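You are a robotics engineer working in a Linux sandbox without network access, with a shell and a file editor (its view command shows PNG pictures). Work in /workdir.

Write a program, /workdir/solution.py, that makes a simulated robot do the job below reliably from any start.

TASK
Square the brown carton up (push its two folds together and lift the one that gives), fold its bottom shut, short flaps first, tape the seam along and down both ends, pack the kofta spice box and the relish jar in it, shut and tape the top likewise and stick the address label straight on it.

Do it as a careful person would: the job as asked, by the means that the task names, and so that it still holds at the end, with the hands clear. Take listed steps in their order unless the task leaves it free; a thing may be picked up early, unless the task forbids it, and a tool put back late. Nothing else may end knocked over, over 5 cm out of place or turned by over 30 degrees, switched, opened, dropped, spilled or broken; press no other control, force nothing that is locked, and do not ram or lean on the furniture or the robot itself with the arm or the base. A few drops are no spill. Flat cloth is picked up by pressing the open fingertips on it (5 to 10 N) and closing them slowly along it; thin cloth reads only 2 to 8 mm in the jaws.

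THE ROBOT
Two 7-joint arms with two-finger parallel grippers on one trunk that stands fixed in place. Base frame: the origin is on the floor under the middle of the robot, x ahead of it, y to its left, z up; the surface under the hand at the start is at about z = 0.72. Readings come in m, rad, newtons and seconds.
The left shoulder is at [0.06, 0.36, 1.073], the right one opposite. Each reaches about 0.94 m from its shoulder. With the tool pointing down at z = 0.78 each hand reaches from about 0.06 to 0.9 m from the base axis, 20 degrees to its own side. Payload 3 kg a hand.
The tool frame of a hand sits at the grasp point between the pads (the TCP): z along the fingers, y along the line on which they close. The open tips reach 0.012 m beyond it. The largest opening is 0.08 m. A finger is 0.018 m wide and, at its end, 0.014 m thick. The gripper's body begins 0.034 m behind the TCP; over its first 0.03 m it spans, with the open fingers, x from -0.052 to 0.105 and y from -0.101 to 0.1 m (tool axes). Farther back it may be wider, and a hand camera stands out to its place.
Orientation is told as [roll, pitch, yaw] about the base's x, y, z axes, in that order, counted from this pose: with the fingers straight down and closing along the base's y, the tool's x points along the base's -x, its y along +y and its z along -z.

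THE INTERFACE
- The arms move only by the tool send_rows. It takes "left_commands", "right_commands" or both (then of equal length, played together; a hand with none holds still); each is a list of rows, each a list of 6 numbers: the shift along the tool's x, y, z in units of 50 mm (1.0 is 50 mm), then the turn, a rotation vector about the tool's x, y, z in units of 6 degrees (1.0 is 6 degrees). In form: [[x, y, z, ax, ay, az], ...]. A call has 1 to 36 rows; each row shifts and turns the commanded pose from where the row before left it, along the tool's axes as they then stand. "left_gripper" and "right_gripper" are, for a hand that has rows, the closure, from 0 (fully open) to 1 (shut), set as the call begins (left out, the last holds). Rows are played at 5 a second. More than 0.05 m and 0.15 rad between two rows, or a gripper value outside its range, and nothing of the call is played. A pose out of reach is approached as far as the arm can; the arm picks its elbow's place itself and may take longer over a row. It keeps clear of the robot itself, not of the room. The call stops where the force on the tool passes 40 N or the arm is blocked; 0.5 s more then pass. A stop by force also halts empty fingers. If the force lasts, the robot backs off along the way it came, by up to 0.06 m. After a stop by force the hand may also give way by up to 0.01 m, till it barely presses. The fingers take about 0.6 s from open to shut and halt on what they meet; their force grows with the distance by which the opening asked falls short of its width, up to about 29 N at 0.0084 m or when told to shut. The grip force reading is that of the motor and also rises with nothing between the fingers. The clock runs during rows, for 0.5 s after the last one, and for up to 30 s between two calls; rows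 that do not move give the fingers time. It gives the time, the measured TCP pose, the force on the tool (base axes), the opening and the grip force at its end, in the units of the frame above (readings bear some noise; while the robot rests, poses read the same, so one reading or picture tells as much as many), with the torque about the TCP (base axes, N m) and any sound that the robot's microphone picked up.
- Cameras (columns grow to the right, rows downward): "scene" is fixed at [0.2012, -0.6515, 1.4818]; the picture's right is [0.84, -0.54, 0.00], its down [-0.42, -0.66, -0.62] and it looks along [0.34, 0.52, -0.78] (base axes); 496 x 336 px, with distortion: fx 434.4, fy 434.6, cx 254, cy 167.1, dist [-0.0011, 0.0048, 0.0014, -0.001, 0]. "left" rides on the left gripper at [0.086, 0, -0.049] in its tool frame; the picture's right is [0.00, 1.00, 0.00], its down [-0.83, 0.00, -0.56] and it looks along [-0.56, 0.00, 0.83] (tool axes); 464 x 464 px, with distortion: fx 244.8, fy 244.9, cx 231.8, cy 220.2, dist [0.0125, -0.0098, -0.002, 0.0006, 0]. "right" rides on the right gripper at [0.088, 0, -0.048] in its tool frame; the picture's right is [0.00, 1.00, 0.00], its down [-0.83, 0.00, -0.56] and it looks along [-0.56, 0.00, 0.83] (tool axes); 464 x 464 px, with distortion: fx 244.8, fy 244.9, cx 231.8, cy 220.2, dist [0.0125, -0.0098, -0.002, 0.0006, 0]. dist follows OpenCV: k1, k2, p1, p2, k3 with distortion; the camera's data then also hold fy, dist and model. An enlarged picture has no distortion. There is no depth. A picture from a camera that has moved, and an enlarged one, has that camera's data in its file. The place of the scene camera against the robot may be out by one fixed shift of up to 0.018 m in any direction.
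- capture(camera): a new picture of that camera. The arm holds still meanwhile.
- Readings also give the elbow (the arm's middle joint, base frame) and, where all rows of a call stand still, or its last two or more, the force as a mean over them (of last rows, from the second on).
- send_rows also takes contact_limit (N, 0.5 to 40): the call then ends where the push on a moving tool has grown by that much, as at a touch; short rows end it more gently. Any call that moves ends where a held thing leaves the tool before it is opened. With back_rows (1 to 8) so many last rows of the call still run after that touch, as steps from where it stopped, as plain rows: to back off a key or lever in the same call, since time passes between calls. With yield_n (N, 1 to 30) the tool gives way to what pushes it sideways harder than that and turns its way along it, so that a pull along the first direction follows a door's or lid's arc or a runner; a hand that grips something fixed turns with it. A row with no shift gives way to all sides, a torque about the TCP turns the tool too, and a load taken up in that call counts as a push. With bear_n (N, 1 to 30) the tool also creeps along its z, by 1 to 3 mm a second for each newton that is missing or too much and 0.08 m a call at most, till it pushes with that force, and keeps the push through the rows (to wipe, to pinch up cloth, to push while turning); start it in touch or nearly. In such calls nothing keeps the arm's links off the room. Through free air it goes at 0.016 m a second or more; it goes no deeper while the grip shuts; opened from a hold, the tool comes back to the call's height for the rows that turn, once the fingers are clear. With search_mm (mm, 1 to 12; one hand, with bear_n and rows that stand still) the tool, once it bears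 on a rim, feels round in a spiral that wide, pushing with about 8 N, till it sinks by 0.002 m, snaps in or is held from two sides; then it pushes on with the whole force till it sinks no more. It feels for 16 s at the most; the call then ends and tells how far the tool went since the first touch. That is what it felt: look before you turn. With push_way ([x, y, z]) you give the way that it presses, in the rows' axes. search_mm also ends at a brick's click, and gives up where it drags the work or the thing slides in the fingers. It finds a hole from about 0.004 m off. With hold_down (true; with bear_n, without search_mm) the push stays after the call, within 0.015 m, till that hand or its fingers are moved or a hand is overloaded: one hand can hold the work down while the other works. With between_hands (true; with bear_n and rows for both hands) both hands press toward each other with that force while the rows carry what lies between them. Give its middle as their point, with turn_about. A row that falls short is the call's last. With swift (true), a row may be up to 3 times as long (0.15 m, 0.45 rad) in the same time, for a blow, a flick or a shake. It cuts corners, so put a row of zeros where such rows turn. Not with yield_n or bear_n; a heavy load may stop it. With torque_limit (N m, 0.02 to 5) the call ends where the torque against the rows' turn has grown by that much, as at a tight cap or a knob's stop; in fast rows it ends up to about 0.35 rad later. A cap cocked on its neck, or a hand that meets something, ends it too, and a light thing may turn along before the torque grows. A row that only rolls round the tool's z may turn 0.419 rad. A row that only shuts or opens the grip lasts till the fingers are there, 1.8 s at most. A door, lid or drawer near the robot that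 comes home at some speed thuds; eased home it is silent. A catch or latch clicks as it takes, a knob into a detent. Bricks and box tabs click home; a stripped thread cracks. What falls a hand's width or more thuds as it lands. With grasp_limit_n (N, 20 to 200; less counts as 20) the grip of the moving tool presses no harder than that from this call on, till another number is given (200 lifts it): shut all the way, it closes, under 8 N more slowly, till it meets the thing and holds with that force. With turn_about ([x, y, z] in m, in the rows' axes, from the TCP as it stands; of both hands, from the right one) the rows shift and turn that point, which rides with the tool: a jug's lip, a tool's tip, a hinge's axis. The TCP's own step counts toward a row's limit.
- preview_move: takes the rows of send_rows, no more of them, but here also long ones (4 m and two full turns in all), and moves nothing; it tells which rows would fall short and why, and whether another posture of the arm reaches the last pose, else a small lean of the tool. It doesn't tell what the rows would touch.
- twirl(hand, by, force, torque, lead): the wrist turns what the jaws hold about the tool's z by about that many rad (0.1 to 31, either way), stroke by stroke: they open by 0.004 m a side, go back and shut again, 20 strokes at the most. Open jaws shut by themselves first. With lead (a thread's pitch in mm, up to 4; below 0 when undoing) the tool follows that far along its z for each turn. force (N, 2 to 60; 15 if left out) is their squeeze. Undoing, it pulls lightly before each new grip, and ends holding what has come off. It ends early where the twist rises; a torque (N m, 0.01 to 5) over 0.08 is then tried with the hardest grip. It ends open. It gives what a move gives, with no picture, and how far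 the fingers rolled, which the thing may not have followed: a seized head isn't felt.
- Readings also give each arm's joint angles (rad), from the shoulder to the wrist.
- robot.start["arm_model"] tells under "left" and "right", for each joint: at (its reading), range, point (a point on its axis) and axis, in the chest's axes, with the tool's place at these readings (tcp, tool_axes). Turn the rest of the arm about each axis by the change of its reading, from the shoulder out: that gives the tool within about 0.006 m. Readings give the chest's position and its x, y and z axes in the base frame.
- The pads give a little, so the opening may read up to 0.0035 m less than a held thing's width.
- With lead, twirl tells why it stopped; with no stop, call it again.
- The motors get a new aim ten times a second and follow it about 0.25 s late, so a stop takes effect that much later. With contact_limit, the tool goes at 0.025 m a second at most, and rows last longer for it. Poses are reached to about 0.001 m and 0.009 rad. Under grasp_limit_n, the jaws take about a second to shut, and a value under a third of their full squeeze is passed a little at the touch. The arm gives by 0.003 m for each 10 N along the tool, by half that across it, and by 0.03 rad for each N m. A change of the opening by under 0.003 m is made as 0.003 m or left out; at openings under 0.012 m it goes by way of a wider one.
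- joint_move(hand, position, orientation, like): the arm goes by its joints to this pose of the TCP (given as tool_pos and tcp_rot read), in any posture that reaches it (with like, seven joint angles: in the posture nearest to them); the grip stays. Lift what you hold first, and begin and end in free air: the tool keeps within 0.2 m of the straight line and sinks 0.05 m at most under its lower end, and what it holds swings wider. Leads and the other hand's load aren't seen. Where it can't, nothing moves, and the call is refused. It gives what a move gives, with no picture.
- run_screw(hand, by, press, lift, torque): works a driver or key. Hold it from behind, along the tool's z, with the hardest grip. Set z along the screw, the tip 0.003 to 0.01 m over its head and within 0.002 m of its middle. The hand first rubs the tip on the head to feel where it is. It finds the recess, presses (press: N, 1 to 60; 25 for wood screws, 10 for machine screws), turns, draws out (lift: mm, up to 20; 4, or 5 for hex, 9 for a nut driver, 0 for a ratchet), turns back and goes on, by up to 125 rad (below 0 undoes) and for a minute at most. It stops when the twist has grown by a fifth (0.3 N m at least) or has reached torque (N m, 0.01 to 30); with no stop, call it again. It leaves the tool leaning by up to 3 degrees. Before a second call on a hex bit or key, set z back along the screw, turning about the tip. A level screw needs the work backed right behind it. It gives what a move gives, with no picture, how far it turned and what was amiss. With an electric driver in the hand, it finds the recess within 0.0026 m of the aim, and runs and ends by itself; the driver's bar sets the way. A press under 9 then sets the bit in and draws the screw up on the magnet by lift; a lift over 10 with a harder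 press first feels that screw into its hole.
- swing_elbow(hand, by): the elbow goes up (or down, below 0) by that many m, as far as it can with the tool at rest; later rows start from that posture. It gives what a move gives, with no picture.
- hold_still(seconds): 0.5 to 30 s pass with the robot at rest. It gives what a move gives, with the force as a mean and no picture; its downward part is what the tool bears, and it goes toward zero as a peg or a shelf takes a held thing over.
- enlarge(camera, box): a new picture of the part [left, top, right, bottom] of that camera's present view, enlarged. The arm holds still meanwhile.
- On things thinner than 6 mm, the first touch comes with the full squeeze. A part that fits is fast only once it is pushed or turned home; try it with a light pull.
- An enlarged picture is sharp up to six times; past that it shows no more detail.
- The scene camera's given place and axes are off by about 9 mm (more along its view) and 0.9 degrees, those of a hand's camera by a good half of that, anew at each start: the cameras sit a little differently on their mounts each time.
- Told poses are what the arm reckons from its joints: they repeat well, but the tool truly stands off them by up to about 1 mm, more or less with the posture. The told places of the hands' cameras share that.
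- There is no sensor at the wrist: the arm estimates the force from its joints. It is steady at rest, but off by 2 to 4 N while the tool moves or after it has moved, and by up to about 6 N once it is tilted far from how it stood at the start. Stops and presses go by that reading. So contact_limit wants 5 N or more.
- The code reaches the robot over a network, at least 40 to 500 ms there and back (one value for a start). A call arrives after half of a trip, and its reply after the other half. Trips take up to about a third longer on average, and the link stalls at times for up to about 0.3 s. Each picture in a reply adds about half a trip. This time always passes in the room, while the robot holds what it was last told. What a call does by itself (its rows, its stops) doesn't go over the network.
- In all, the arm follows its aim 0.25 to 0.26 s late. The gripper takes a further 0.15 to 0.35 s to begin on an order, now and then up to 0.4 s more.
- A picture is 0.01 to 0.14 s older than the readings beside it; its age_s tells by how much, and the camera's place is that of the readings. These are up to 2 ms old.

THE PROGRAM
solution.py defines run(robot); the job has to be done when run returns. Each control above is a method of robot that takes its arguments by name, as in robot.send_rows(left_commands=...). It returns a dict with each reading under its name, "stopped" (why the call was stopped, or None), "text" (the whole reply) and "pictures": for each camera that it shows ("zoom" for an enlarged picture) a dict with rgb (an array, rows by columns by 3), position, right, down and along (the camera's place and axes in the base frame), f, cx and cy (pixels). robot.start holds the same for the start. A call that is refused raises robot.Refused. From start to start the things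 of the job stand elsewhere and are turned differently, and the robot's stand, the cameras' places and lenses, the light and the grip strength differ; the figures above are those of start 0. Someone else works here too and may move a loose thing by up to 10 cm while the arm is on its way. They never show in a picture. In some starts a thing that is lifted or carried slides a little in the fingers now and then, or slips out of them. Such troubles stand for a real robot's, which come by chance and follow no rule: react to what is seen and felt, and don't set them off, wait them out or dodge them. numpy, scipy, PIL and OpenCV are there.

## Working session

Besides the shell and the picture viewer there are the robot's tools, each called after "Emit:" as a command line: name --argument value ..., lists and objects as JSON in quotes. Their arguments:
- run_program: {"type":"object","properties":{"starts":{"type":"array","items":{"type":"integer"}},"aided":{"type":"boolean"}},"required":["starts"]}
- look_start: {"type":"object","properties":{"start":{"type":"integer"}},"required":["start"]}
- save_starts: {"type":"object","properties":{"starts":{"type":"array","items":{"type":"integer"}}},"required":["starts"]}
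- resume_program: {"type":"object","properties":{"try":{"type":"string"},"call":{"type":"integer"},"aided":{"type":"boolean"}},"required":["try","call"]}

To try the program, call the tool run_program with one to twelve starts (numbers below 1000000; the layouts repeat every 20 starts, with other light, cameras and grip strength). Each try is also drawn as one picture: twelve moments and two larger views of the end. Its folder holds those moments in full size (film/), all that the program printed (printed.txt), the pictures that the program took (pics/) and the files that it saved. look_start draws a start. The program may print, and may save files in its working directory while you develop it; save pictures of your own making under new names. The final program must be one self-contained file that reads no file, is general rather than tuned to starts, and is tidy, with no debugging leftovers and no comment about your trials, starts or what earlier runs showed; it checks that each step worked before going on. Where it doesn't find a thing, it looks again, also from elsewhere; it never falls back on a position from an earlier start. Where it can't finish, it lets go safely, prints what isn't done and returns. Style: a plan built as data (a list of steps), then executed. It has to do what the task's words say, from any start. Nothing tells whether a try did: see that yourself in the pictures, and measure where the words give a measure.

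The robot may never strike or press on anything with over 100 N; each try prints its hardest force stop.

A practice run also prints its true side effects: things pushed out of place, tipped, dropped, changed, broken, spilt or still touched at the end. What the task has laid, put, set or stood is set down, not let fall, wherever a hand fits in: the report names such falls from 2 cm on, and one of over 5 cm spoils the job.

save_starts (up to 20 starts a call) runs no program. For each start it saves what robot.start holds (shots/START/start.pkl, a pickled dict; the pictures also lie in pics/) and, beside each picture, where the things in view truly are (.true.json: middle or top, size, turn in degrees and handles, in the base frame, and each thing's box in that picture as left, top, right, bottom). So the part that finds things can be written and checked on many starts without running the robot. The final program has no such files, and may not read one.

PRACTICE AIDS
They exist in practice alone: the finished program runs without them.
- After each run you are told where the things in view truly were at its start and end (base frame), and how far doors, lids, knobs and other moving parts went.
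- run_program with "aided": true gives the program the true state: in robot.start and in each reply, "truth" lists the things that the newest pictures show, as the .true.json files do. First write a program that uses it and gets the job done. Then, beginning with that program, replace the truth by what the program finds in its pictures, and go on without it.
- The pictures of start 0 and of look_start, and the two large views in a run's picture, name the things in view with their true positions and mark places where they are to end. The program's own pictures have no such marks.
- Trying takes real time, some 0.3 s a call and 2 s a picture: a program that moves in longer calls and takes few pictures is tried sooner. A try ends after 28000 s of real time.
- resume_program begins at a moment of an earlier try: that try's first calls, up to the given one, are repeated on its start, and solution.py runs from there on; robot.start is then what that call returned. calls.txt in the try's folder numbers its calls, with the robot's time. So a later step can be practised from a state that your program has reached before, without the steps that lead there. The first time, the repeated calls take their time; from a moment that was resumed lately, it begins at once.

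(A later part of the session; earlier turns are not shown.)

View /tmp/m.png

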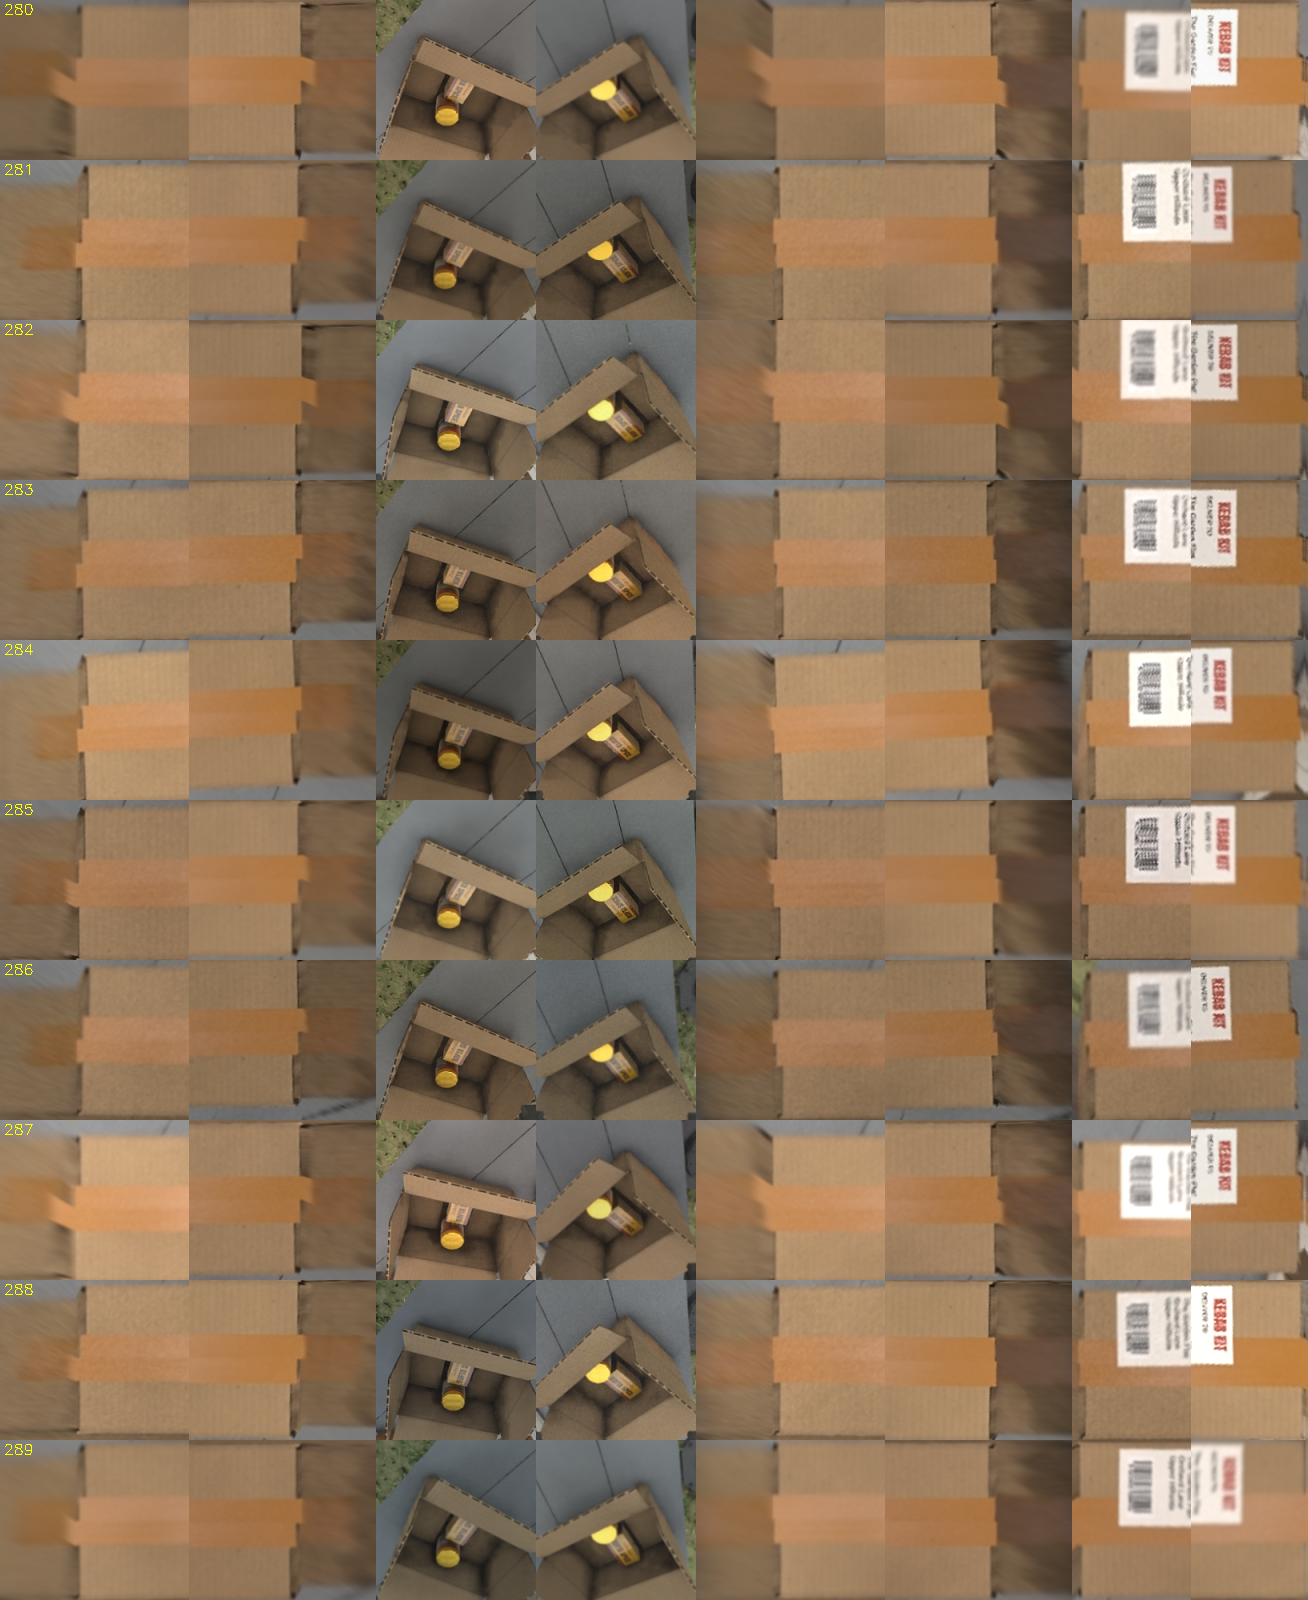

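Emit:
run_program --starts '[290,291,292,293,294,295,296,297,298,299]'

```text
start 290: the program ran to its end; ended at 940 s after 392 calls; force stops 0; side effects: none; picture: runs/146_start290/film.png
truly, at the start (base frame, m): brown carton middle [0.6, -0.225, 0.722], turned -90.0 degrees; kofta spice box middle [0.516, 0.037, 0.74], turned -58.0 degrees; brown carton inside top [0.555, -0.225, 0.798], turned -90.0 degrees; relish jar middle [0.597, 0.071, 0.752], turned 86.0 degrees; address label middle [0.695, 0.03, 0.795], turned -90.0 degrees; brown carton back bottom flap middle [0.511, -0.375, 0.731], turned to 0.0 degrees (shut 90.0, open 0.0); brown carton front bottom flap middle [0.511, -0.225, 0.722], turned to 0.0 degrees (shut 90.0, open 0.0); brown carton left bottom flap middle [0.515, -0.19, 0.728], turned to 0.0 degrees (shut 90.0, open 0.0); brown carton back wall middle [0.6, -0.375, 0.731], turned to 178.0 degrees (shut 90.0, open 0.0); brown carton left wall middle [0.6, -0.19, 0.728], turned to 2.0 degrees (shut 90.0, open 0.0); label feeder middle [0.721, 0.03, 0.757], turned -90.0 degrees; brown carton right wall middle [0.6, -0.41, 0.724], turned to 2.0 degrees (shut 90.0, open 0.0); brown carton left top flap middle [0.685, -0.19, 0.728], turned to 0.0 degrees (shut 90.0, open 0.0); brown carton back top flap middle [0.689, -0.375, 0.731], turned to 0.0 degrees (shut 90.0, open 0.0); brown carton front top flap middle [0.689, -0.225, 0.722], turned to 0.0 degrees (shut 90.0, open 0.0)
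truly, at the end (base frame, m): brown carton middle [0.519, -0.092, 0.773], turned 19.0 degrees; address label middle [0.524, -0.137, 0.825], turned -70.0 degrees; brown carton front top flap middle [0.532, -0.128, 0.823], turned to 90.2 degrees (shut 90.0, open 0.0); brown carton back top flap middle [0.561, -0.2, 0.823], turned to 90.0 degrees (shut 90.0, open 0.0); brown carton left top flap middle [0.477, -0.188, 0.819], turned to 89.8 degrees (shut 90.0, open 0.0); brown carton back wall middle [0.574, -0.236, 0.772], turned to 91.6 degrees (shut 90.0, open 0.0); brown carton left wall middle [0.441, -0.202, 0.772], turned to 88.4 degrees (shut 90.0, open 0.0); brown carton right top flap middle [0.616, -0.14, 0.819], turned to 89.8 degrees (shut 90.0, open 0.0); brown carton right wall middle [0.652, -0.127, 0.772], turned to 88.4 degrees (shut 90.0, open 0.0); label feeder middle [0.721, 0.03, 0.757], turned -90.0 degrees; red tape gun middle [0.561, -0.656, 0.749], turned 12.0 degrees
truly, parts that move: brown carton back bottom flap turns from 90 (shut) to 0 (open) degrees: 0 at the start, -17.2 to 90.3 on the way, 89.9 at the end; brown carton front bottom flap turns from 90 (shut) to 0 (open) degrees: 0 at the start, -2.4 to 90.3 on the way, 89.9 at the end; brown carton left bottom flap turns from 90 (shut) to 0 (open) degrees: 0 at the start, 0 to 114.4 on the way, 89.7 at the end; brown carton back wall turns from 90 (shut) to 0 (open) degrees: 178 at the start, 45 to 178 on the way, 91.6 at the end; brown carton left wall turns from 90 (shut) to 0 (open) degrees: 2 at the start, 2 to 135 on the way, 88.4 at the end; brown carton right wall turns from 90 (shut) to 0 (open) degrees: 2 at the start, 2 to 135 on the way, 88.4 at the end; brown carton left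 top flap turns from 90 (shut) to 0 (open) degrees: 0 at the start, 0 to 119.7 on the way, 89.8 at the end; brown carton back top flap turns from 90 (shut) to 0 (open) degrees: 0 at the start, -99.2 to 90.3 on the way, 90 at the end
The carton is packed, taped and labelled.

start 291: the program ran to its end; ended at 911 s after 402 calls; force stops 0; side effects: none; picture: runs/146_start291/film.png
truly, at the start (base frame, m): brown carton middle [0.405, -0.066, 0.722], turned -103.0 degrees; kofta spice box middle [0.323, 0.306, 0.74], turned 113.0 degrees; brown carton inside top [0.361, -0.056, 0.798], turned -103.0 degrees; relish jar middle [0.445, 0.141, 0.752], turned 89.0 degrees; address label middle [0.568, 0.108, 0.795], turned -96.0 degrees; leaflet middle [0.761, -0.238, 0.853], turned -94.0 degrees; brown carton left top flap middle [0.495, -0.052, 0.728], turned to 0.0 degrees (shut 90.0, open 0.0); brown carton front top flap middle [0.491, -0.087, 0.722], turned to 0.0 degrees (shut 90.0, open 0.0); label feeder middle [0.594, 0.106, 0.757], turned -96.0 degrees; brown carton back top flap middle [0.456, -0.233, 0.731], turned to 0.0 degrees (shut 90.0, open 0.0); brown carton right top flap middle [0.444, -0.266, 0.724], turned to -0.0 degrees (shut 90.0, open 0.0); brown carton left wall middle [0.413, -0.032, 0.728], turned to 2.0 degrees (shut 90.0, open 0.0); brown carton back wall middle [0.37, -0.212, 0.731], turned to 178.0 degrees (shut 90.0, open 0.0); brown carton right wall middle [0.362, -0.246, 0.724], turned to 2.0 degrees (shut 90.0, open 0.0); brown carton left bottom flap middle [0.33, -0.012, 0.728], turned to 0.0 degrees (shut 90.0, open 0.0); brown carton front bottom flap middle [0.318, -0.046, 0.722], turned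 to 0.0 degrees (shut 90.0, open 0.0)
truly, at the end (base frame, m): brown carton middle [0.478, -0.096, 0.773], turned 22.0 degrees; address label middle [0.482, -0.143, 0.825], turned -69.0 degrees; brown carton front top flap middle [0.492, -0.132, 0.823], turned to 90.2 degrees (shut 90.0, open 0.0); brown carton back top flap middle [0.524, -0.202, 0.823], turned to 90.0 degrees (shut 90.0, open 0.0); brown carton left top flap middle [0.44, -0.194, 0.819], turned to 89.9 degrees (shut 90.0, open 0.0); brown carton back wall middle [0.538, -0.238, 0.772], turned to 91.3 degrees (shut 90.0, open 0.0); brown carton left wall middle [0.404, -0.208, 0.772], turned to 88.7 degrees (shut 90.0, open 0.0); brown carton right top flap middle [0.577, -0.14, 0.819], turned to 89.9 degrees (shut 90.0, open 0.0); red tape gun middle [0.45, -0.473, 0.749], turned 32.0 degrees; brown carton right wall middle [0.612, -0.126, 0.772], turned to 88.7 degrees (shut 90.0, open 0.0); label feeder middle [0.594, 0.106, 0.757], turned -96.0 degrees; leaflet middle [0.761, -0.238, 0.853], turned -94.0 degrees
truly, parts that move: brown carton left top flap turns from 90 (shut) to 0 (open) degrees: 0 at the start, 0 to 117.6 on the way, 89.9 at the end; brown carton front top flap turns from 90 (shut) to 0 (open) degrees: 0 at the start, -99.7 to 90.3 on the way, 90.2 at the end; brown carton back top flap turns from 90 (shut) to 0 (open) degrees: 0 at the start, -99.4 to 90.3 on the way, 90 at the end; brown carton right top flap turns from 90 (shut) to 0 (open) degrees: -0 at the start, -0 to 122.9 on the way, 89.9 at the end; brown carton left wall turns from 90 (shut) to 0 (open) degrees: 2 at the start, 2 to 135 on the way, 88.7 at the end; brown carton back wall turns from 90 (shut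) to 0 (open) degrees: 178 at the start, 45 to 178 on the way, 91.3 at the end; brown carton right wall turns from 90 (shut) to 0 (open) degrees: 2 at the start, 2 to 135 on the way, 88.7 at the end; brown carton left bottom flap turns from 90 (shut) to 0 (open) degrees: 0 at the start, 0 to 114 on the way, 89.7 at the end
The carton is packed, taped and labelled.

start 292: the program ran to its end; ended at 996 s after 395 calls; force stops 0; side effects: none; picture: runs/146_start292/film.png
truly, at the start (base frame, m): brown carton middle [0.551, -0.242, 0.722], turned -95.0 degrees; kofta spice box middle [0.523, 0.051, 0.74], turned -19.0 degrees; brown carton inside top [0.506, -0.238, 0.798], turned -95.0 degrees; relish jar middle [0.74, -0.098, 0.752], turned -22.0 degrees; address label middle [0.738, 0.025, 0.795], turned -68.0 degrees; brown carton back bottom flap middle [0.45, -0.384, 0.731], turned to 0.0 degrees (shut 90.0, open 0.0); label feeder middle [0.763, 0.034, 0.757], turned -68.0 degrees; brown carton back wall middle [0.538, -0.391, 0.731], turned to 178.0 degrees (shut 90.0, open 0.0); brown carton front bottom flap middle [0.462, -0.234, 0.722], turned to 0.0 degrees (shut 90.0, open 0.0); brown carton left bottom flap middle [0.469, -0.199, 0.728], turned to 0.0 degrees (shut 90.0, open 0.0); brown carton back top flap middle [0.627, -0.398, 0.731], turned to 0.0 degrees (shut 90.0, open 0.0); brown carton left wall middle [0.553, -0.207, 0.728], turned to 2.0 degrees (shut 90.0, open 0.0); brown carton front top flap middle [0.639, -0.249, 0.722], turned to 0.0 degrees (shut 90.0, open 0.0); brown carton left top flap middle [0.638, -0.214, 0.728], turned to 0.0 degrees (shut 90.0, open 0.0)
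truly, at the end (base frame, m): brown carton middle [0.549, -0.122, 0.773], turned 14.0 degrees; address label middle [0.548, -0.167, 0.825], turned -75.0 degrees; brown carton front top flap middle [0.558, -0.159, 0.823], turned to 90.1 degrees (shut 90.0, open 0.0); brown carton back top flap middle [0.582, -0.233, 0.823], turned to 90.0 degrees (shut 90.0, open 0.0); brown carton left top flap middle [0.499, -0.213, 0.819], turned to 89.8 degrees (shut 90.0, open 0.0); brown carton back wall middle [0.592, -0.27, 0.772], turned to 91.9 degrees (shut 90.0, open 0.0); brown carton left wall middle [0.462, -0.224, 0.772], turned to 88.1 degrees (shut 90.0, open 0.0); brown carton right top flap middle [0.642, -0.179, 0.819], turned to 89.8 degrees (shut 90.0, open 0.0); brown carton right wall middle [0.679, -0.168, 0.772], turned to 88.1 degrees (shut 90.0, open 0.0); label feeder middle [0.763, 0.034, 0.757], turned -68.0 degrees
truly, parts that move: brown carton back bottom flap turns from 90 (shut) to 0 (open) degrees: 0 at the start, -18.3 to 90.4 on the way, 89.9 at the end; brown carton back wall turns from 90 (shut) to 0 (open) degrees: 178 at the start, 45 to 178 on the way, 91.9 at the end; brown carton front bottom flap turns from 90 (shut) to 0 (open) degrees: 0 at the start, -2.4 to 90.1 on the way, 89.9 at the end; brown carton left bottom flap turns from 90 (shut) to 0 (open) degrees: 0 at the start, 0 to 114.9 on the way, 89.7 at the end; brown carton back top flap turns from 90 (shut) to 0 (open) degrees: 0 at the start, -99.1 to 90.3 on the way, 90 at the end; brown carton left wall turns from 90 (shut) to 0 (open) degrees: 2 at the start, 2 to 135 on the way, 88.1 at the end; brown carton front top flap turns from 90 (shut) to 0 (open) degrees: 0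 at the start, -99.4 to 90.3 on the way, 90.1 at the end; brown carton left top flap turns from 90 (shut) to 0 (open) degrees: 0 at the start, 0 to 118.2 on the way, 89.8 at the end
The carton is packed, taped and labelled.

start 293: the program ran to its end; ended at 994 s after 383 calls; force stops 0; side effects: none; picture: runs/146_start293/film.png
truly, at the start (base frame, m): brown carton middle [0.494, -0.071, 0.722], turned -65.0 degrees; kofta spice box middle [0.466, 0.274, 0.74], turned -163.0 degrees; brown carton inside top [0.454, -0.09, 0.798], turned -65.0 degrees; relish jar middle [0.373, 0.12, 0.752], turned -113.0 degrees; address label middle [0.587, 0.149, 0.795], turned -69.0 degrees; label feeder middle [0.611, 0.158, 0.757], turned -69.0 degrees; brown carton back wall middle [0.558, -0.207, 0.731], turned to 178.0 degrees (shut 90.0, open 0.0); brown carton back top flap middle [0.638, -0.169, 0.731], turned to 0.0 degrees (shut 90.0, open 0.0); brown carton left wall middle [0.48, -0.039, 0.728], turned to 2.0 degrees (shut 90.0, open 0.0); brown carton front top flap middle [0.575, -0.033, 0.722], turned to 0.0 degrees (shut 90.0, open 0.0); brown carton back bottom flap middle [0.478, -0.244, 0.731], turned to 0.0 degrees (shut 90.0, open 0.0); brown carton left top flap middle [0.556, -0.003, 0.728], turned to 0.0 degrees (shut 90.0, open 0.0); brown carton front bottom flap middle [0.414, -0.109, 0.722], turned to 0.0 degrees (shut 90.0, open 0.0); brown carton left bottom flap middle [0.403, -0.075, 0.728], turned to 0.0 degrees (shut 90.0, open 0.0); leaflet middle [0.845, -0.209, 0.853], turned -88.0 degrees
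truly, at the end (base frame, m): brown carton middle [0.478, -0.094, 0.773], turned 23.0 degrees; address label middle [0.481, -0.138, 0.825], turned -67.0 degrees; brown carton front top flap middle [0.493, -0.129, 0.823], turned to 90.2 degrees (shut 90.0, open 0.0); brown carton back top flap middle [0.526, -0.199, 0.823], turned to 90.0 degrees (shut 90.0, open 0.0); brown carton left top flap middle [0.441, -0.192, 0.819], turned to 89.9 degrees (shut 90.0, open 0.0); brown carton back wall middle [0.541, -0.234, 0.772], turned to 91.0 degrees (shut 90.0, open 0.0); brown carton left wall middle [0.407, -0.208, 0.772], turned to 89.0 degrees (shut 90.0, open 0.0); brown carton right top flap middle [0.577, -0.135, 0.819], turned to 89.9 degrees (shut 90.0, open 0.0); brown carton right wall middle [0.612, -0.119, 0.772], turned to 89.0 degrees (shut 90.0, open 0.0); red tape gun middle [0.542, -0.511, 0.749], turned 14.0 degrees; label feeder middle [0.611, 0.158, 0.757], turned -69.0 degrees
truly, parts that move: brown carton back wall turns from 90 (shut) to 0 (open) degrees: 178 at the start, 45 to 178 on the way, 91 at the end; brown carton back top flap turns from 90 (shut) to 0 (open) degrees: 0 at the start, -99.6 to 90.6 on the way, 90 at the end; brown carton left wall turns from 90 (shut) to 0 (open) degrees: 2 at the start, 2 to 135 on the way, 89 at the end; brown carton front top flap turns from 90 (shut) to 0 (open) degrees: 0 at the start, -98.4 to 90.3 on the way, 90.2 at the end; brown carton back bottom flap turns from 90 (shut) to 0 (open) degrees: 0 at the start, -15.9 to 90.4 on the way, 89.9 at the end; brown carton left top flap turns from 90 (shut) to 0 (open) degrees: 0 at the start, 0 to 120.4 on the way, 89.9 at the end; brown carton front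 bottom flap turns from 90 (shut) to 0 (open) degrees: 0 at the start, -2.3 to 90.3 on the way, 90 at the end; brown carton left bottom flap turns from 90 (shut) to 0 (open) degrees: 0 at the start, 0 to 112.9 on the way, 89.7 at the end
The carton is packed, taped and labelled.

start 294: the program ran to its end; ended at 954 s after 400 calls; force stops 0; side effects: none; picture: runs/146_start294/film.png
truly, at the start (base frame, m): brown carton middle [0.612, -0.225, 0.722], turned -87.0 degrees; kofta spice box middle [0.494, 0.128, 0.74], turned -80.0 degrees; brown carton inside top [0.568, -0.227, 0.798], turned -87.0 degrees; relish jar middle [0.45, -0.075, 0.752], turned 142.0 degrees; address label middle [0.708, 0.02, 0.795], turned -109.0 degrees; brown carton front bottom flap middle [0.524, -0.229, 0.722], turned to 0.0 degrees (shut 90.0, open 0.0); brown carton left bottom flap middle [0.526, -0.194, 0.728], turned to 0.0 degrees (shut 90.0, open 0.0); brown carton back bottom flap middle [0.531, -0.379, 0.731], turned to 0.0 degrees (shut 90.0, open 0.0); brown carton left wall middle [0.61, -0.19, 0.728], turned to 2.0 degrees (shut 90.0, open 0.0); label feeder middle [0.732, 0.012, 0.757], turned -109.0 degrees; brown carton back wall middle [0.62, -0.374, 0.731], turned to 178.0 degrees (shut 90.0, open 0.0); brown carton left top flap middle [0.695, -0.185, 0.728], turned to 0.0 degrees (shut 90.0, open 0.0); brown carton front top flap middle [0.701, -0.22, 0.722], turned to 0.0 degrees (shut 90.0, open 0.0); brown carton back top flap middle [0.709, -0.37, 0.731], turned to 0.0 degrees (shut 90.0, open 0.0)
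truly, at the end (base frame, m): brown carton middle [0.511, -0.09, 0.773], turned 19.0 degrees; address label middle [0.514, -0.134, 0.825], turned -72.0 degrees; brown carton back top flap middle [0.549, -0.199, 0.823], turned to 90.0 degrees (shut 90.0, open 0.0); brown carton front top flap middle [0.523, -0.126, 0.823], turned to 90.2 degrees (shut 90.0, open 0.0); brown carton left top flap middle [0.466, -0.185, 0.819], turned to 89.9 degrees (shut 90.0, open 0.0); brown carton back wall middle [0.561, -0.235, 0.772], turned to 90.8 degrees (shut 90.0, open 0.0); brown carton left wall middle [0.43, -0.198, 0.772], turned to 89.2 degrees (shut 90.0, open 0.0); brown carton right top flap middle [0.606, -0.139, 0.819], turned to 89.9 degrees (shut 90.0, open 0.0); brown carton right wall middle [0.642, -0.127, 0.772], turned to 89.2 degrees (shut 90.0, open 0.0); label feeder middle [0.733, 0.012, 0.757], turned -109.0 degrees
truly, parts that move: brown carton front bottom flap turns from 90 (shut) to 0 (open) degrees: 0 at the start, -2.3 to 90.3 on the way, 90 at the end; brown carton left bottom flap turns from 90 (shut) to 0 (open) degrees: 0 at the start, 0 to 114.3 on the way, 89.7 at the end; brown carton back bottom flap turns from 90 (shut) to 0 (open) degrees: 0 at the start, -13.6 to 90.3 on the way, 89.9 at the end; brown carton left wall turns from 90 (shut) to 0 (open) degrees: 2 at the start, 2 to 135 on the way, 89.2 at the end; brown carton back wall turns from 90 (shut) to 0 (open) degrees: 178 at the start, 45 to 178 on the way, 90.8 at the end; brown carton left top flap turns from 90 (shut) to 0 (open) degrees: 0 at the start, 0 to 118.7 on the way, 89.9 at the end; brown carton front top flap turns from 90 (shut) to 0 (open) degrees: 0 at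 the start, -98.8 to 90.3 on the way, 90.2 at the end; brown carton back top flap turns from 90 (shut) to 0 (open) degrees: 0 at the start, -99.5 to 90.6 on the way, 90 at the end
The carton is packed, taped and labelled.

start 295: the program ran to its end; ended at 1026 s after 395 calls; force stops 0; side effects: none; picture: runs/146_start295/film.png
truly, at the start (base frame, m): brown carton middle [0.576, -0.168, 0.722], turned -93.0 degrees; kofta spice box middle [0.606, 0.058, 0.74], turned -25.0 degrees; brown carton inside top [0.531, -0.166, 0.798], turned -93.0 degrees; relish jar middle [0.47, -0.024, 0.752], turned -12.0 degrees; address label middle [0.758, 0.026, 0.795], turned -94.0 degrees; brown carton back wall middle [0.568, -0.318, 0.731], turned to 178.0 degrees (shut 90.0, open 0.0); brown carton back bottom flap middle [0.479, -0.313, 0.731], turned to 0.0 degrees (shut 90.0, open 0.0); brown carton right wall middle [0.566, -0.353, 0.724], turned to 2.0 degrees (shut 90.0, open 0.0); brown carton right bottom flap middle [0.481, -0.348, 0.724], turned to -0.0 degrees (shut 90.0, open 0.0); brown carton back top flap middle [0.656, -0.323, 0.731], turned to 0.0 degrees (shut 90.0, open 0.0); brown carton right top flap middle [0.651, -0.357, 0.724], turned to -0.0 degrees (shut 90.0, open 0.0); brown carton front bottom flap middle [0.487, -0.163, 0.722], turned to 0.0 degrees (shut 90.0, open 0.0); brown carton left wall middle [0.578, -0.133, 0.728], turned to 2.0 degrees (shut 90.0, open 0.0); brown carton left bottom flap middle [0.493, -0.128, 0.728], turned to 0.0 degrees (shut 90.0, open 0.0); brown carton front top flap middle [0.664, -0.173, 0.722], turned to 0.0 degrees (shut 90.0, open 0.0); brown carton left top flap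 middle [0.662, -0.138, 0.728], turned to 0.0 degrees (shut 90.0, open 0.0)
truly, at the end (base frame, m): brown carton middle [0.537, -0.073, 0.773], turned 15.0 degrees; address label middle [0.54, -0.117, 0.825], turned -75.0 degrees; brown carton back top flap middle [0.569, -0.184, 0.823], turned to 90.0 degrees (shut 90.0, open 0.0); brown carton front top flap middle [0.547, -0.11, 0.823], turned to 90.2 degrees (shut 90.0, open 0.0); brown carton left top flap middle [0.487, -0.165, 0.819], turned to 89.9 degrees (shut 90.0, open 0.0); brown carton back wall middle [0.579, -0.221, 0.772], turned to 91.2 degrees (shut 90.0, open 0.0); brown carton right top flap middle [0.629, -0.129, 0.819], turned to 89.9 degrees (shut 90.0, open 0.0); brown carton left wall middle [0.45, -0.175, 0.772], turned to 88.8 degrees (shut 90.0, open 0.0); brown carton right wall middle [0.666, -0.119, 0.772], turned to 88.8 degrees (shut 90.0, open 0.0)
truly, parts that move: brown carton back wall turns from 90 (shut) to 0 (open) degrees: 178 at the start, 45 to 178 on the way, 91.2 at the end; brown carton back bottom flap turns from 90 (shut) to 0 (open) degrees: 0 at the start, -15.8 to 90.5 on the way, 89.9 at the end; brown carton right wall turns from 90 (shut) to 0 (open) degrees: 2 at the start, 2 to 135 on the way, 88.8 at the end; brown carton right bottom flap turns from 90 (shut) to 0 (open) degrees: -0 at the start, -0 to 117.7 on the way, 89.7 at the end; brown carton back top flap turns from 90 (shut) to 0 (open) degrees: 0 at the start, -98.8 to 90.3 on the way, 90 at the end; brown carton right top flap turns from 90 (shut) to 0 (open) degrees: -0 at the start, -0 to 124.3 on the way, 89.9 at the end; brown carton front bottom flap turns from 90 (shut) to 0 (open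) degrees: 0 at the start, -2.3 to 90.3 on the way, 89.9 at the end; brown carton left wall turns from 90 (shut) to 0 (open) degrees: 2 at the start, 2 to 135 on the way, 88.8 at the end
Trouble on trying to pack the relish jar: the jar is not where it was
The carton is packed, taped and labelled.

start 296: the program ran to its end; ended at 1011 s after 392 calls; force stops 0; side effects: none; picture: runs/146_start296/film.png
truly, at the start (base frame, m): brown carton middle [0.588, -0.107, 0.722], turned -78.0 degrees; kofta spice box middle [0.59, 0.289, 0.74], turned -69.0 degrees; brown carton inside top [0.544, -0.116, 0.798], turned -78.0 degrees; relish jar middle [0.594, 0.116, 0.752], turned -63.0 degrees; address label middle [0.805, 0.135, 0.795], turned -84.0 degrees; brown carton left bottom flap middle [0.498, -0.09, 0.728], turned to 0.0 degrees (shut 90.0, open 0.0); brown carton front bottom flap middle [0.501, -0.125, 0.722], turned to 0.0 degrees (shut 90.0, open 0.0); brown carton left wall middle [0.581, -0.073, 0.728], turned to 2.0 degrees (shut 90.0, open 0.0); brown carton back bottom flap middle [0.531, -0.272, 0.731], turned to 0.0 degrees (shut 90.0, open 0.0); brown carton back wall middle [0.618, -0.254, 0.731], turned to 178.0 degrees (shut 90.0, open 0.0); brown carton left top flap middle [0.664, -0.056, 0.728], turned to 0.0 degrees (shut 90.0, open 0.0); brown carton front top flap middle [0.675, -0.089, 0.722], turned to 0.0 degrees (shut 90.0, open 0.0); brown carton back top flap middle [0.705, -0.236, 0.731], turned to 0.0 degrees (shut 90.0, open 0.0); label feeder middle [0.831, 0.137, 0.757], turned -84.0 degrees
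truly, at the end (base frame, m): brown carton middle [0.565, -0.072, 0.773], turned 18.0 degrees; address label middle [0.565, -0.116, 0.825], turned -72.0 degrees; brown carton front top flap middle [0.577, -0.109, 0.823], turned to 90.1 degrees (shut 90.0, open 0.0); brown carton back top flap middle [0.605, -0.181, 0.823], turned to 90.0 degrees (shut 90.0, open 0.0); brown carton left top flap middle [0.52, -0.167, 0.819], turned to 89.8 degrees (shut 90.0, open 0.0); brown carton back wall middle [0.617, -0.217, 0.772], turned to 91.8 degrees (shut 90.0, open 0.0); brown carton left wall middle [0.484, -0.179, 0.772], turned to 88.2 degrees (shut 90.0, open 0.0); brown carton right top flap middle [0.661, -0.123, 0.819], turned to 89.8 degrees (shut 90.0, open 0.0); brown carton right wall middle [0.697, -0.11, 0.772], turned to 88.2 degrees (shut 90.0, open 0.0); red tape gun middle [0.705, -0.489, 0.749], turned 38.0 degrees
truly, parts that move: brown carton left bottom flap turns from 90 (shut) to 0 (open) degrees: 0 at the start, 0 to 114.2 on the way, 89.7 at the end; brown carton front bottom flap turns from 90 (shut) to 0 (open) degrees: 0 at the start, -2.4 to 90.3 on the way, 89.9 at the end; brown carton left wall turns from 90 (shut) to 0 (open) degrees: 2 at the start, 2 to 135 on the way, 88.2 at the end; brown carton back bottom flap turns from 90 (shut) to 0 (open) degrees: 0 at the start, -19.7 to 90.5 on the way, 89.9 at the end; brown carton back wall turns from 90 (shut) to 0 (open) degrees: 178 at the start, 45 to 178 on the way, 91.8 at the end; brown carton left top flap turns from 90 (shut) to 0 (open) degrees: 0 at the start, 0 to 122 on the way, 89.8 at the end; brown carton front top flap turns from 90 (shut) to 0 (open) degrees: 0 at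 the start, -99 to 90.3 on the way, 90.1 at the end; brown carton back top flap turns from 90 (shut) to 0 (open) degrees: 0 at the start, -98.7 to 90.6 on the way, 90 at the end
The carton is packed, taped and labelled.

start 297: the program ran to its end; ended at 986 s after 397 calls; force stops 0; side effects: none; picture: runs/146_start297/film.png
truly, at the start (base frame, m): brown carton middle [0.514, -0.128, 0.722], turned -87.0 degrees; kofta spice box middle [0.6, 0.199, 0.74], turned -64.0 degrees; brown carton inside top [0.469, -0.13, 0.798], turned -87.0 degrees; relish jar middle [0.393, 0.045, 0.752], turned -58.0 degrees; address label middle [0.594, 0.065, 0.795], turned -88.0 degrees; label feeder middle [0.62, 0.066, 0.757], turned -88.0 degrees; brown carton back wall middle [0.521, -0.277, 0.731], turned to 178.0 degrees (shut 90.0, open 0.0); brown carton back top flap middle [0.61, -0.273, 0.731], turned to 0.0 degrees (shut 90.0, open 0.0); brown carton right wall middle [0.523, -0.313, 0.724], turned to 2.0 degrees (shut 90.0, open 0.0); brown carton right top flap middle [0.608, -0.308, 0.724], turned to -0.0 degrees (shut 90.0, open 0.0); brown carton back bottom flap middle [0.432, -0.282, 0.731], turned to 0.0 degrees (shut 90.0, open 0.0); brown carton right bottom flap middle [0.438, -0.316, 0.724], turned to -0.0 degrees (shut 90.0, open 0.0); red tape gun middle [0.491, -0.5, 0.749], turned 10.0 degrees; leaflet middle [0.8, -0.184, 0.853], turned -88.0 degrees; brown carton front top flap middle [0.603, -0.123, 0.722], turned to 0.0 degrees (shut 90.0, open 0.0); brown carton left top flap middle [0.597, -0.089, 0.728], turned to 0.0 degrees (shut 90.0, open 0.0)
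truly, at the end (base frame, m): brown carton middle [0.474, -0.081, 0.773], turned 27.0 degrees; address label middle [0.481, -0.124, 0.825], turned -62.0 degrees; brown carton front top flap middle [0.491, -0.115, 0.823], turned to 90.2 degrees (shut 90.0, open 0.0); brown carton left top flap middle [0.444, -0.182, 0.819], turned to 89.9 degrees (shut 90.0, open 0.0); brown carton back top flap middle [0.528, -0.183, 0.823], turned to 90.0 degrees (shut 90.0, open 0.0); brown carton left wall middle [0.41, -0.2, 0.772], turned to 89.4 degrees (shut 90.0, open 0.0); brown carton back wall middle [0.546, -0.216, 0.772], turned to 90.6 degrees (shut 90.0, open 0.0); brown carton right top flap middle [0.575, -0.115, 0.819], turned to 89.9 degrees (shut 90.0, open 0.0); red tape gun middle [0.492, -0.495, 0.749], turned 11.0 degrees; brown carton right wall middle [0.609, -0.097, 0.772], turned to 89.4 degrees (shut 90.0, open 0.0); label feeder middle [0.62, 0.066, 0.757], turned -88.0 degrees; leaflet middle [0.8, -0.184, 0.853], turned -88.0 degrees
truly, parts that move: brown carton back wall turns from 90 (shut) to 0 (open) degrees: 178 at the start, 45 to 178 on the way, 90.6 at the end; brown carton back top flap turns from 90 (shut) to 0 (open) degrees: 0 at the start, -99.2 to 90.3 on the way, 90 at the end; brown carton right wall turns from 90 (shut) to 0 (open) degrees: 2 at the start, 2 to 135 on the way, 89.4 at the end; brown carton right top flap turns from 90 (shut) to 0 (open) degrees: -0 at the start, -0 to 120.3 on the way, 89.9 at the end; brown carton back bottom flap turns from 90 (shut) to 0 (open) degrees: 0 at the start, -13.8 to 90.5 on the way, 89.9 at the end; brown carton right bottom flap turns from 90 (shut) to 0 (open) degrees: -0 at the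 start, -0 to 115.1 on the way, 89.7 at the end; brown carton front top flap turns from 90 (shut) to 0 (open) degrees: 0 at the start, -97.6 to 90.3 on the way, 90.2 at the end; brown carton left top flap turns from 90 (shut) to 0 (open) degrees: 0 at the start, 0 to 119.7 on the way, 89.9 at the end
The carton is packed, taped and labelled.

start 298: the program ran to its end; ended at 874 s after 391 calls; force stops 0; side effects: none; picture: runs/146_start298/film.png
truly, at the start (base frame, m): brown carton middle [0.717, -0.161, 0.722], turned -90.0 degrees; kofta spice box middle [0.486, 0.114, 0.74], turned 127.0 degrees; brown carton inside top [0.672, -0.161, 0.798], turned -90.0 degrees; relish jar middle [0.521, -0.003, 0.752], turned -79.0 degrees; address label middle [0.659, 0.115, 0.795], turned -70.0 degrees; brown carton back bottom flap middle [0.627, -0.31, 0.731], turned to 0.0 degrees (shut 90.0, open 0.0); brown carton back wall middle [0.716, -0.311, 0.731], turned to 178.0 degrees (shut 90.0, open 0.0); brown carton right bottom flap middle [0.631, -0.346, 0.724], turned to -0.0 degrees (shut 90.0, open 0.0); label feeder middle [0.683, 0.124, 0.757], turned -70.0 degrees; brown carton front bottom flap middle [0.628, -0.161, 0.722], turned to 0.0 degrees (shut 90.0, open 0.0); brown carton left bottom flap middle [0.632, -0.125, 0.728], turned to 0.0 degrees (shut 90.0, open 0.0); brown carton back top flap middle [0.805, -0.311, 0.731], turned to 0.0 degrees (shut 90.0, open 0.0); brown carton left wall middle [0.717, -0.126, 0.728], turned to 2.0 degrees (shut 90.0, open 0.0); brown carton front top flap middle [0.806, -0.161, 0.722], turned to 0.0 degrees (shut 90.0, open 0.0); brown carton left top flap middle [0.802, -0.126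, 0.728], turned to 0.0 degrees (shut 90.0, open 0.0); red tape gun middle [0.592, -0.575, 0.749], turned 34.0 degrees
truly, at the end (base frame, m): brown carton middle [0.524, -0.095, 0.773], turned 24.0 degrees; address label middle [0.53, -0.14, 0.825], turned -66.0 degrees; brown carton front top flap middle [0.539, -0.13, 0.823], turned to 90.2 degrees (shut 90.0, open 0.0); brown carton left top flap middle [0.489, -0.194, 0.819], turned to 89.9 degrees (shut 90.0, open 0.0); brown carton back top flap middle [0.573, -0.2, 0.823], turned to 90.0 degrees (shut 90.0, open 0.0); brown carton back wall middle [0.589, -0.234, 0.772], turned to 91.0 degrees (shut 90.0, open 0.0); brown carton left wall middle [0.454, -0.211, 0.772], turned to 89.0 degrees (shut 90.0, open 0.0); brown carton right top flap middle [0.624, -0.135, 0.819], turned to 89.9 degrees (shut 90.0, open 0.0); brown carton right wall middle [0.658, -0.119, 0.772], turned to 89.0 degrees (shut 90.0, open 0.0); red tape gun middle [0.596, -0.573, 0.749], turned 36.0 degrees; label feeder middle [0.683, 0.124, 0.757], turned -70.0 degrees
truly, parts that move: brown carton back bottom flap turns from 90 (shut) to 0 (open) degrees: 0 at the start, -13.2 to 90.1 on the way, 90 at the end; brown carton back wall turns from 90 (shut) to 0 (open) degrees: 178 at the start, 45 to 178 on the way, 91 at the end; brown carton right bottom flap turns from 90 (shut) to 0 (open) degrees: -0 at the start, -0 to 115.1 on the way, 89.7 at the end; brown carton front bottom flap turns from 90 (shut) to 0 (open) degrees: 0 at the start, -2.3 to 90.1 on the way, 90 at the end; brown carton left bottom flap turns from 90 (shut) to 0 (open) degrees: 0 at the start, 0 to 114 on the way, 89.7 at the end; brown carton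 back top flap turns from 90 (shut) to 0 (open) degrees: 0 at the start, -99.6 to 90.6 on the way, 90 at the end; brown carton left wall turns from 90 (shut) to 0 (open) degrees: 2 at the start, 2 to 135 on the way, 89 at the end; brown carton front top flap turns from 90 (shut) to 0 (open) degrees: 0 at the start, -98.8 to 90.3 on the way, 90.2 at the end
Trouble on trying to make room: the box is not where it was
The carton is packed, taped and labelled.

start 299: the program ran to its end; ended at 933 s after 395 calls; force stops 0; side effects: none; picture: runs/146_start299/film.png
truly, at the start (base frame, m): brown carton middle [0.569, -0.23, 0.722], turned -103.0 degrees; kofta spice box middle [0.466, 0.147, 0.74], turned -28.0 degrees; brown carton inside top [0.526, -0.22, 0.798], turned -103.0 degrees; relish jar middle [0.437, -0.008, 0.752], turned -149.0 degrees; address label middle [0.642, 0.093, 0.795], turned -83.0 degrees; brown carton back wall middle [0.535, -0.376, 0.731], turned to 178.0 degrees (shut 90.0, open 0.0); brown carton back bottom flap middle [0.449, -0.356, 0.731], turned to 0.0 degrees (shut 90.0, open 0.0); brown carton right wall middle [0.527, -0.411, 0.724], turned to 2.0 degrees (shut 90.0, open 0.0); brown carton back top flap middle [0.622, -0.397, 0.731], turned to 0.0 degrees (shut 90.0, open 0.0); brown carton left wall middle [0.577, -0.196, 0.728], turned to 2.0 degrees (shut 90.0, open 0.0); brown carton front bottom flap middle [0.483, -0.21, 0.722], turned to 0.0 degrees (shut 90.0, open 0.0); brown carton right bottom flap middle [0.445, -0.391, 0.724], turned to -0.0 degrees (shut 90.0, open 0.0); brown carton left bottom flap middle [0.495, -0.177, 0.728], turned to 0.0 degrees (shut 90.0, open 0.0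); brown carton front top flap middle [0.656, -0.251, 0.722], turned to 0.0 degrees (shut 90.0, open 0.0); brown carton right top flap middle [0.61, -0.43, 0.724], turned to -0.0 degrees (shut 90.0, open 0.0); brown carton left top flap middle [0.66, -0.215, 0.728], turned to 0.0 degrees (shut 90.0, open 0.0)
truly, at the end (base frame, m): brown carton middle [0.494, -0.117, 0.773], turned 19.0 degrees; address label middle [0.494, -0.16, 0.825], turned -71.0 degrees; brown carton front top flap middle [0.507, -0.153, 0.823], turned to 90.2 degrees (shut 90.0, open 0.0); brown carton back top flap middle [0.534, -0.225, 0.823], turned to 90.0 degrees (shut 90.0, open 0.0); brown carton left top flap middle [0.45, -0.213, 0.819], turned to 89.9 degrees (shut 90.0, open 0.0); brown carton back wall middle [0.546, -0.261, 0.772], turned to 90.9 degrees (shut 90.0, open 0.0); brown carton left wall middle [0.415, -0.226, 0.772], turned to 89.1 degrees (shut 90.0, open 0.0); brown carton right top flap middle [0.59, -0.165, 0.819], turned to 89.9 degrees (shut 90.0, open 0.0); brown carton right wall middle [0.626, -0.152, 0.772], turned to 89.1 degrees (shut 90.0, open 0.0); label feeder middle [0.668, 0.096, 0.757], turned -83.0 degrees; red tape gun middle [0.582, -0.64, 0.749], turned -6.0 degrees
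truly, parts that move: brown carton back wall turns from 90 (shut) to 0 (open) degrees: 178 at the start, 45 to 178 on the way, 90.9 at the end; brown carton back bottom flap turns from 90 (shut) to 0 (open) degrees: 0 at the start, -16.5 to 90.3 on the way, 89.9 at the end; brown carton right wall turns from 90 (shut) to 0 (open) degrees: 2 at the start, 2 to 135 on the way, 89.1 at the end; brown carton back top flap turns from 90 (shut) to 0 (open) degrees: 0 at the start, -99.4 to 90.6 on the way, 90 at the end; brown carton left wall turns from 90 (shut) to 0 (open) degrees: 2 at the start, 2 to 135 on the way, 89.1 at the end; brown carton front bottom flap turns from 90 (shut) to 0 (open) degrees: 0 at the start, -2.4 to 90.3 on the way, 90 at the end; brown carton right bottom flap turns from 90 (shut) to 0 (open) degrees: -0 at the start, -0 to 112.9 on the way, 89.7 at the end; brown carton left bottom flap turns from 90 (shut) to 0 (open) degrees: 0 at the start, 0 to 112.1 on the way, 89.7 at the end
Trouble on trying to pack the spice box: the box is not where it was
The carton is packed, taped and labelled.
```

```bash
cd /workdir/dev; python v9.py 146
```

```text
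(no output)
```

View /tmp/m.png

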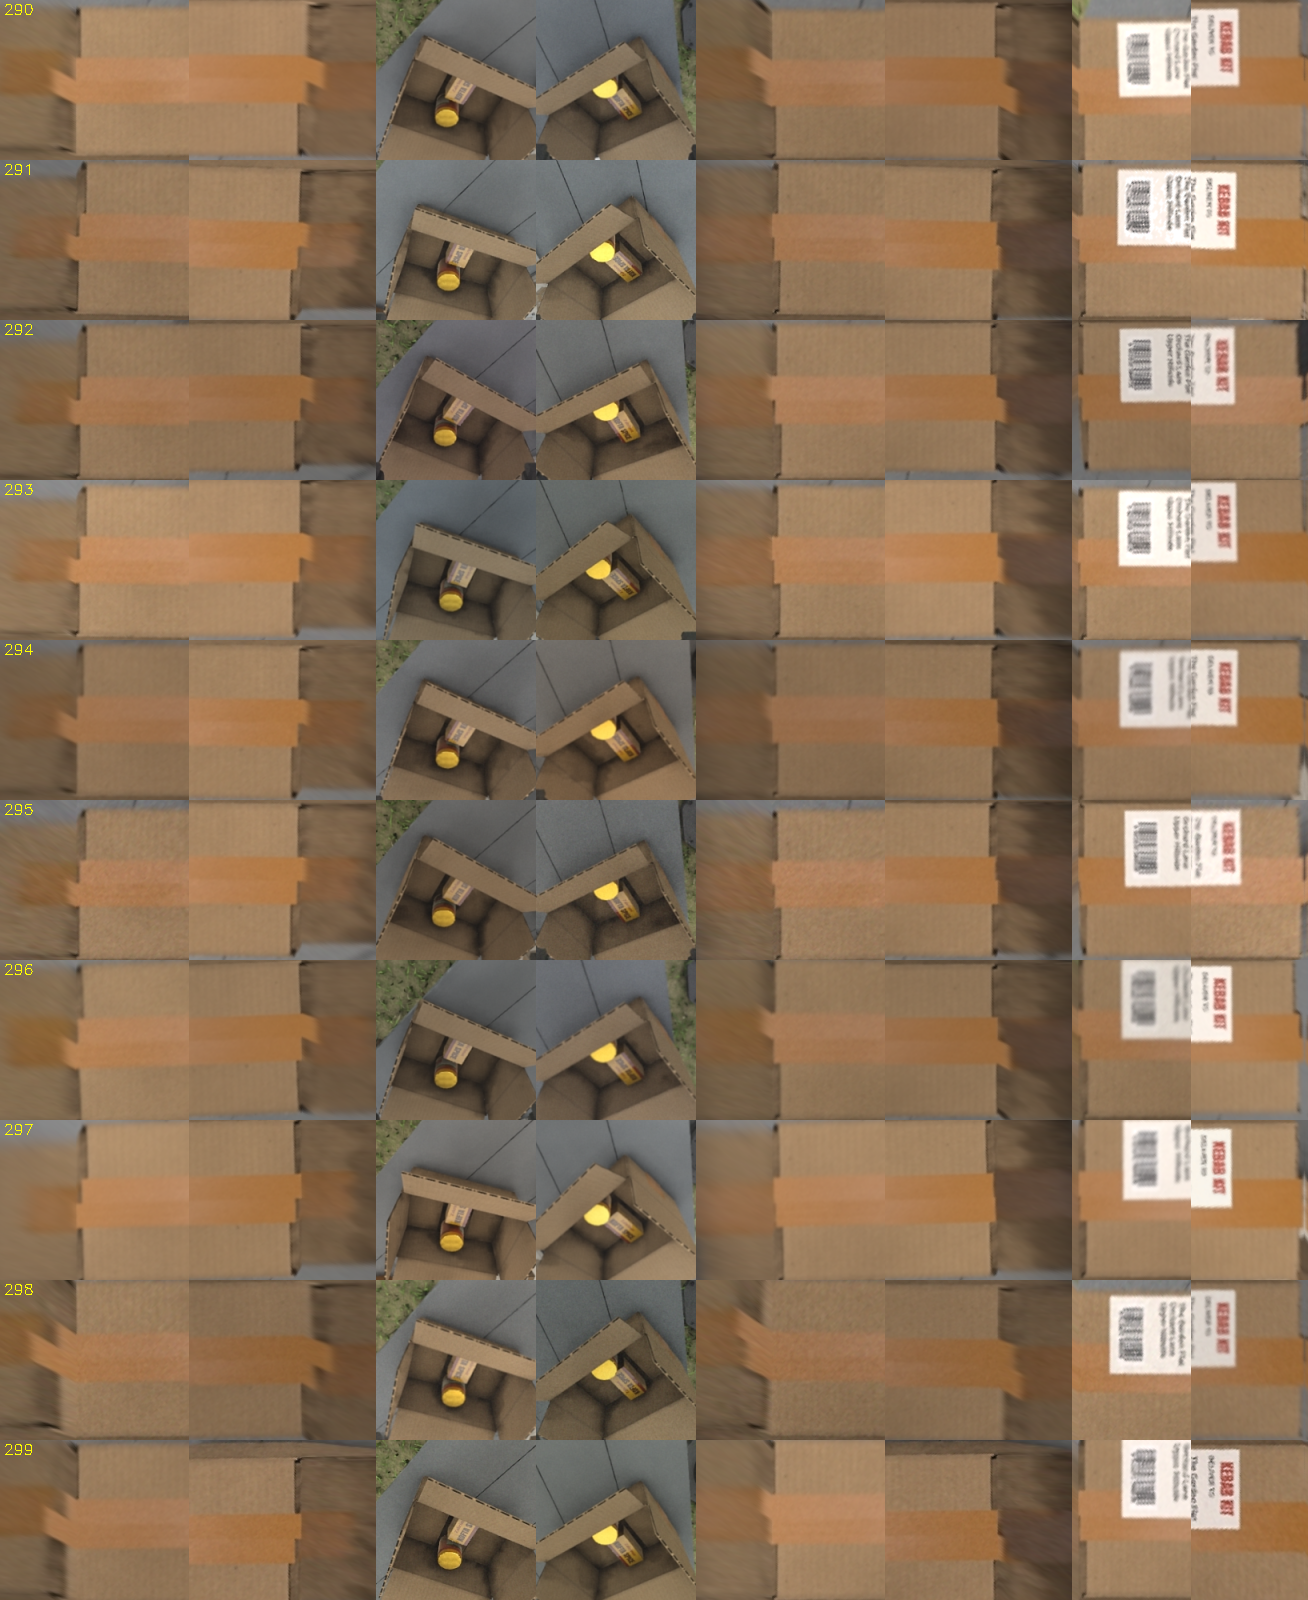

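```bash
cd /workdir
cmp solution.py dev/final_145.txt && echo same; sed -n 1,60p solution.py; grep -n "#" solution.py | grep -i "start\|trial\|run \|seen in\|earlier\|debug\|test\|try " | head -20
```

```text
same
"""Erect a flat carton, tape its bottom, pack it, tape its top and label it, with two arms.

The hand cameras find everything; the job is the list PLAN at the end of this file.
Lengths are in metres, angles in degrees, all in the base frame.
"""
from collections import Counter
from contextlib import contextmanager, suppress
from functools import lru_cache, partial
from itertools import product
from typing import Callable, NamedTuple

import cv2
import numpy as np
from scipy.ndimage import gaussian_filter1d, map_coordinates
from scipy.optimize import least_squares
from scipy.spatial.transform import Rotation

# ---------------------------------------------------------------- dimensions

TABLE = 0.72
LENGTH, WIDTH, HEIGHT, FLAP, CARD = 0.22, 0.15, 0.101, 0.076, 0.0035   # carton, inside
SIDE, END = WIDTH / 2 + CARD, LENGTH / 2 + CARD          # outer faces, from the middle
SIDE_HINGE, END_HINGE = SIDE - CARD / 2, END - CARD / 2
FLUTE_PITCH = 0.017
SHORT_DROP = 0.004                                       # short flaps hinge lower than long ones
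RIM_INVERTED = TABLE + FLAP + HEIGHT                     # upper hinges when it stands on its flaps
RIM_UPRIGHT = TABLE + HEIGHT + 0.0015
LID = RIM_UPRIGHT + CARD / 2
FLOOR = 0.0045                                           # the long flaps, between the short ones
JAR_RADIUS, JAR_HEIGHT = 0.026, 0.064
BOX_SIZE = np.array([0.085, 0.045, 0.040])
THICKNESS = {"jar": 2 * JAR_RADIUS, "box": BOX_SIZE[1], "gun": 0.0225, "carton": CARD}     # between the jaws
OPENING = {"jar": 0.072, "box": 0.063, "gun": 0.056, "carton": 0.032}
LABEL_LENGTH, LABEL_WIDTH, LABEL_Z = 0.114, 0.076, TABLE + 0.075
LABEL_ACROSS = 0.034                                     # its place on the lid, as on the leaflet
TIP = 0.012                                              # fingertips beyond the TCP
SHOULDER = {"left": np.array([0.06, 0.36, 1.073]), "right": np.array([0.06, -0.36, 1.073])}
HANDS = ("left", "right")


class Trouble(Exception):
    """Something did not go as planned."""


TROUBLES = (Trouble, ValueError, IndexError)             # the last two come of a picture with nothing to measure in it


def require(condition, complaint):
    if not condition:
        raise Trouble(complaint)


# ---------------------------------------------------------------- geometry

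X, Y, Z = np.eye(3)
FINGERS_DOWN = np.diag([-1.0, 1.0, -1.0])


def vec(*values):
    return np.array(values, float)
2062:    done: Callable          # tells from the latest pictures whether the step has worked
2063:    back: int = 0           # how many earlier steps are checked again before another try
```

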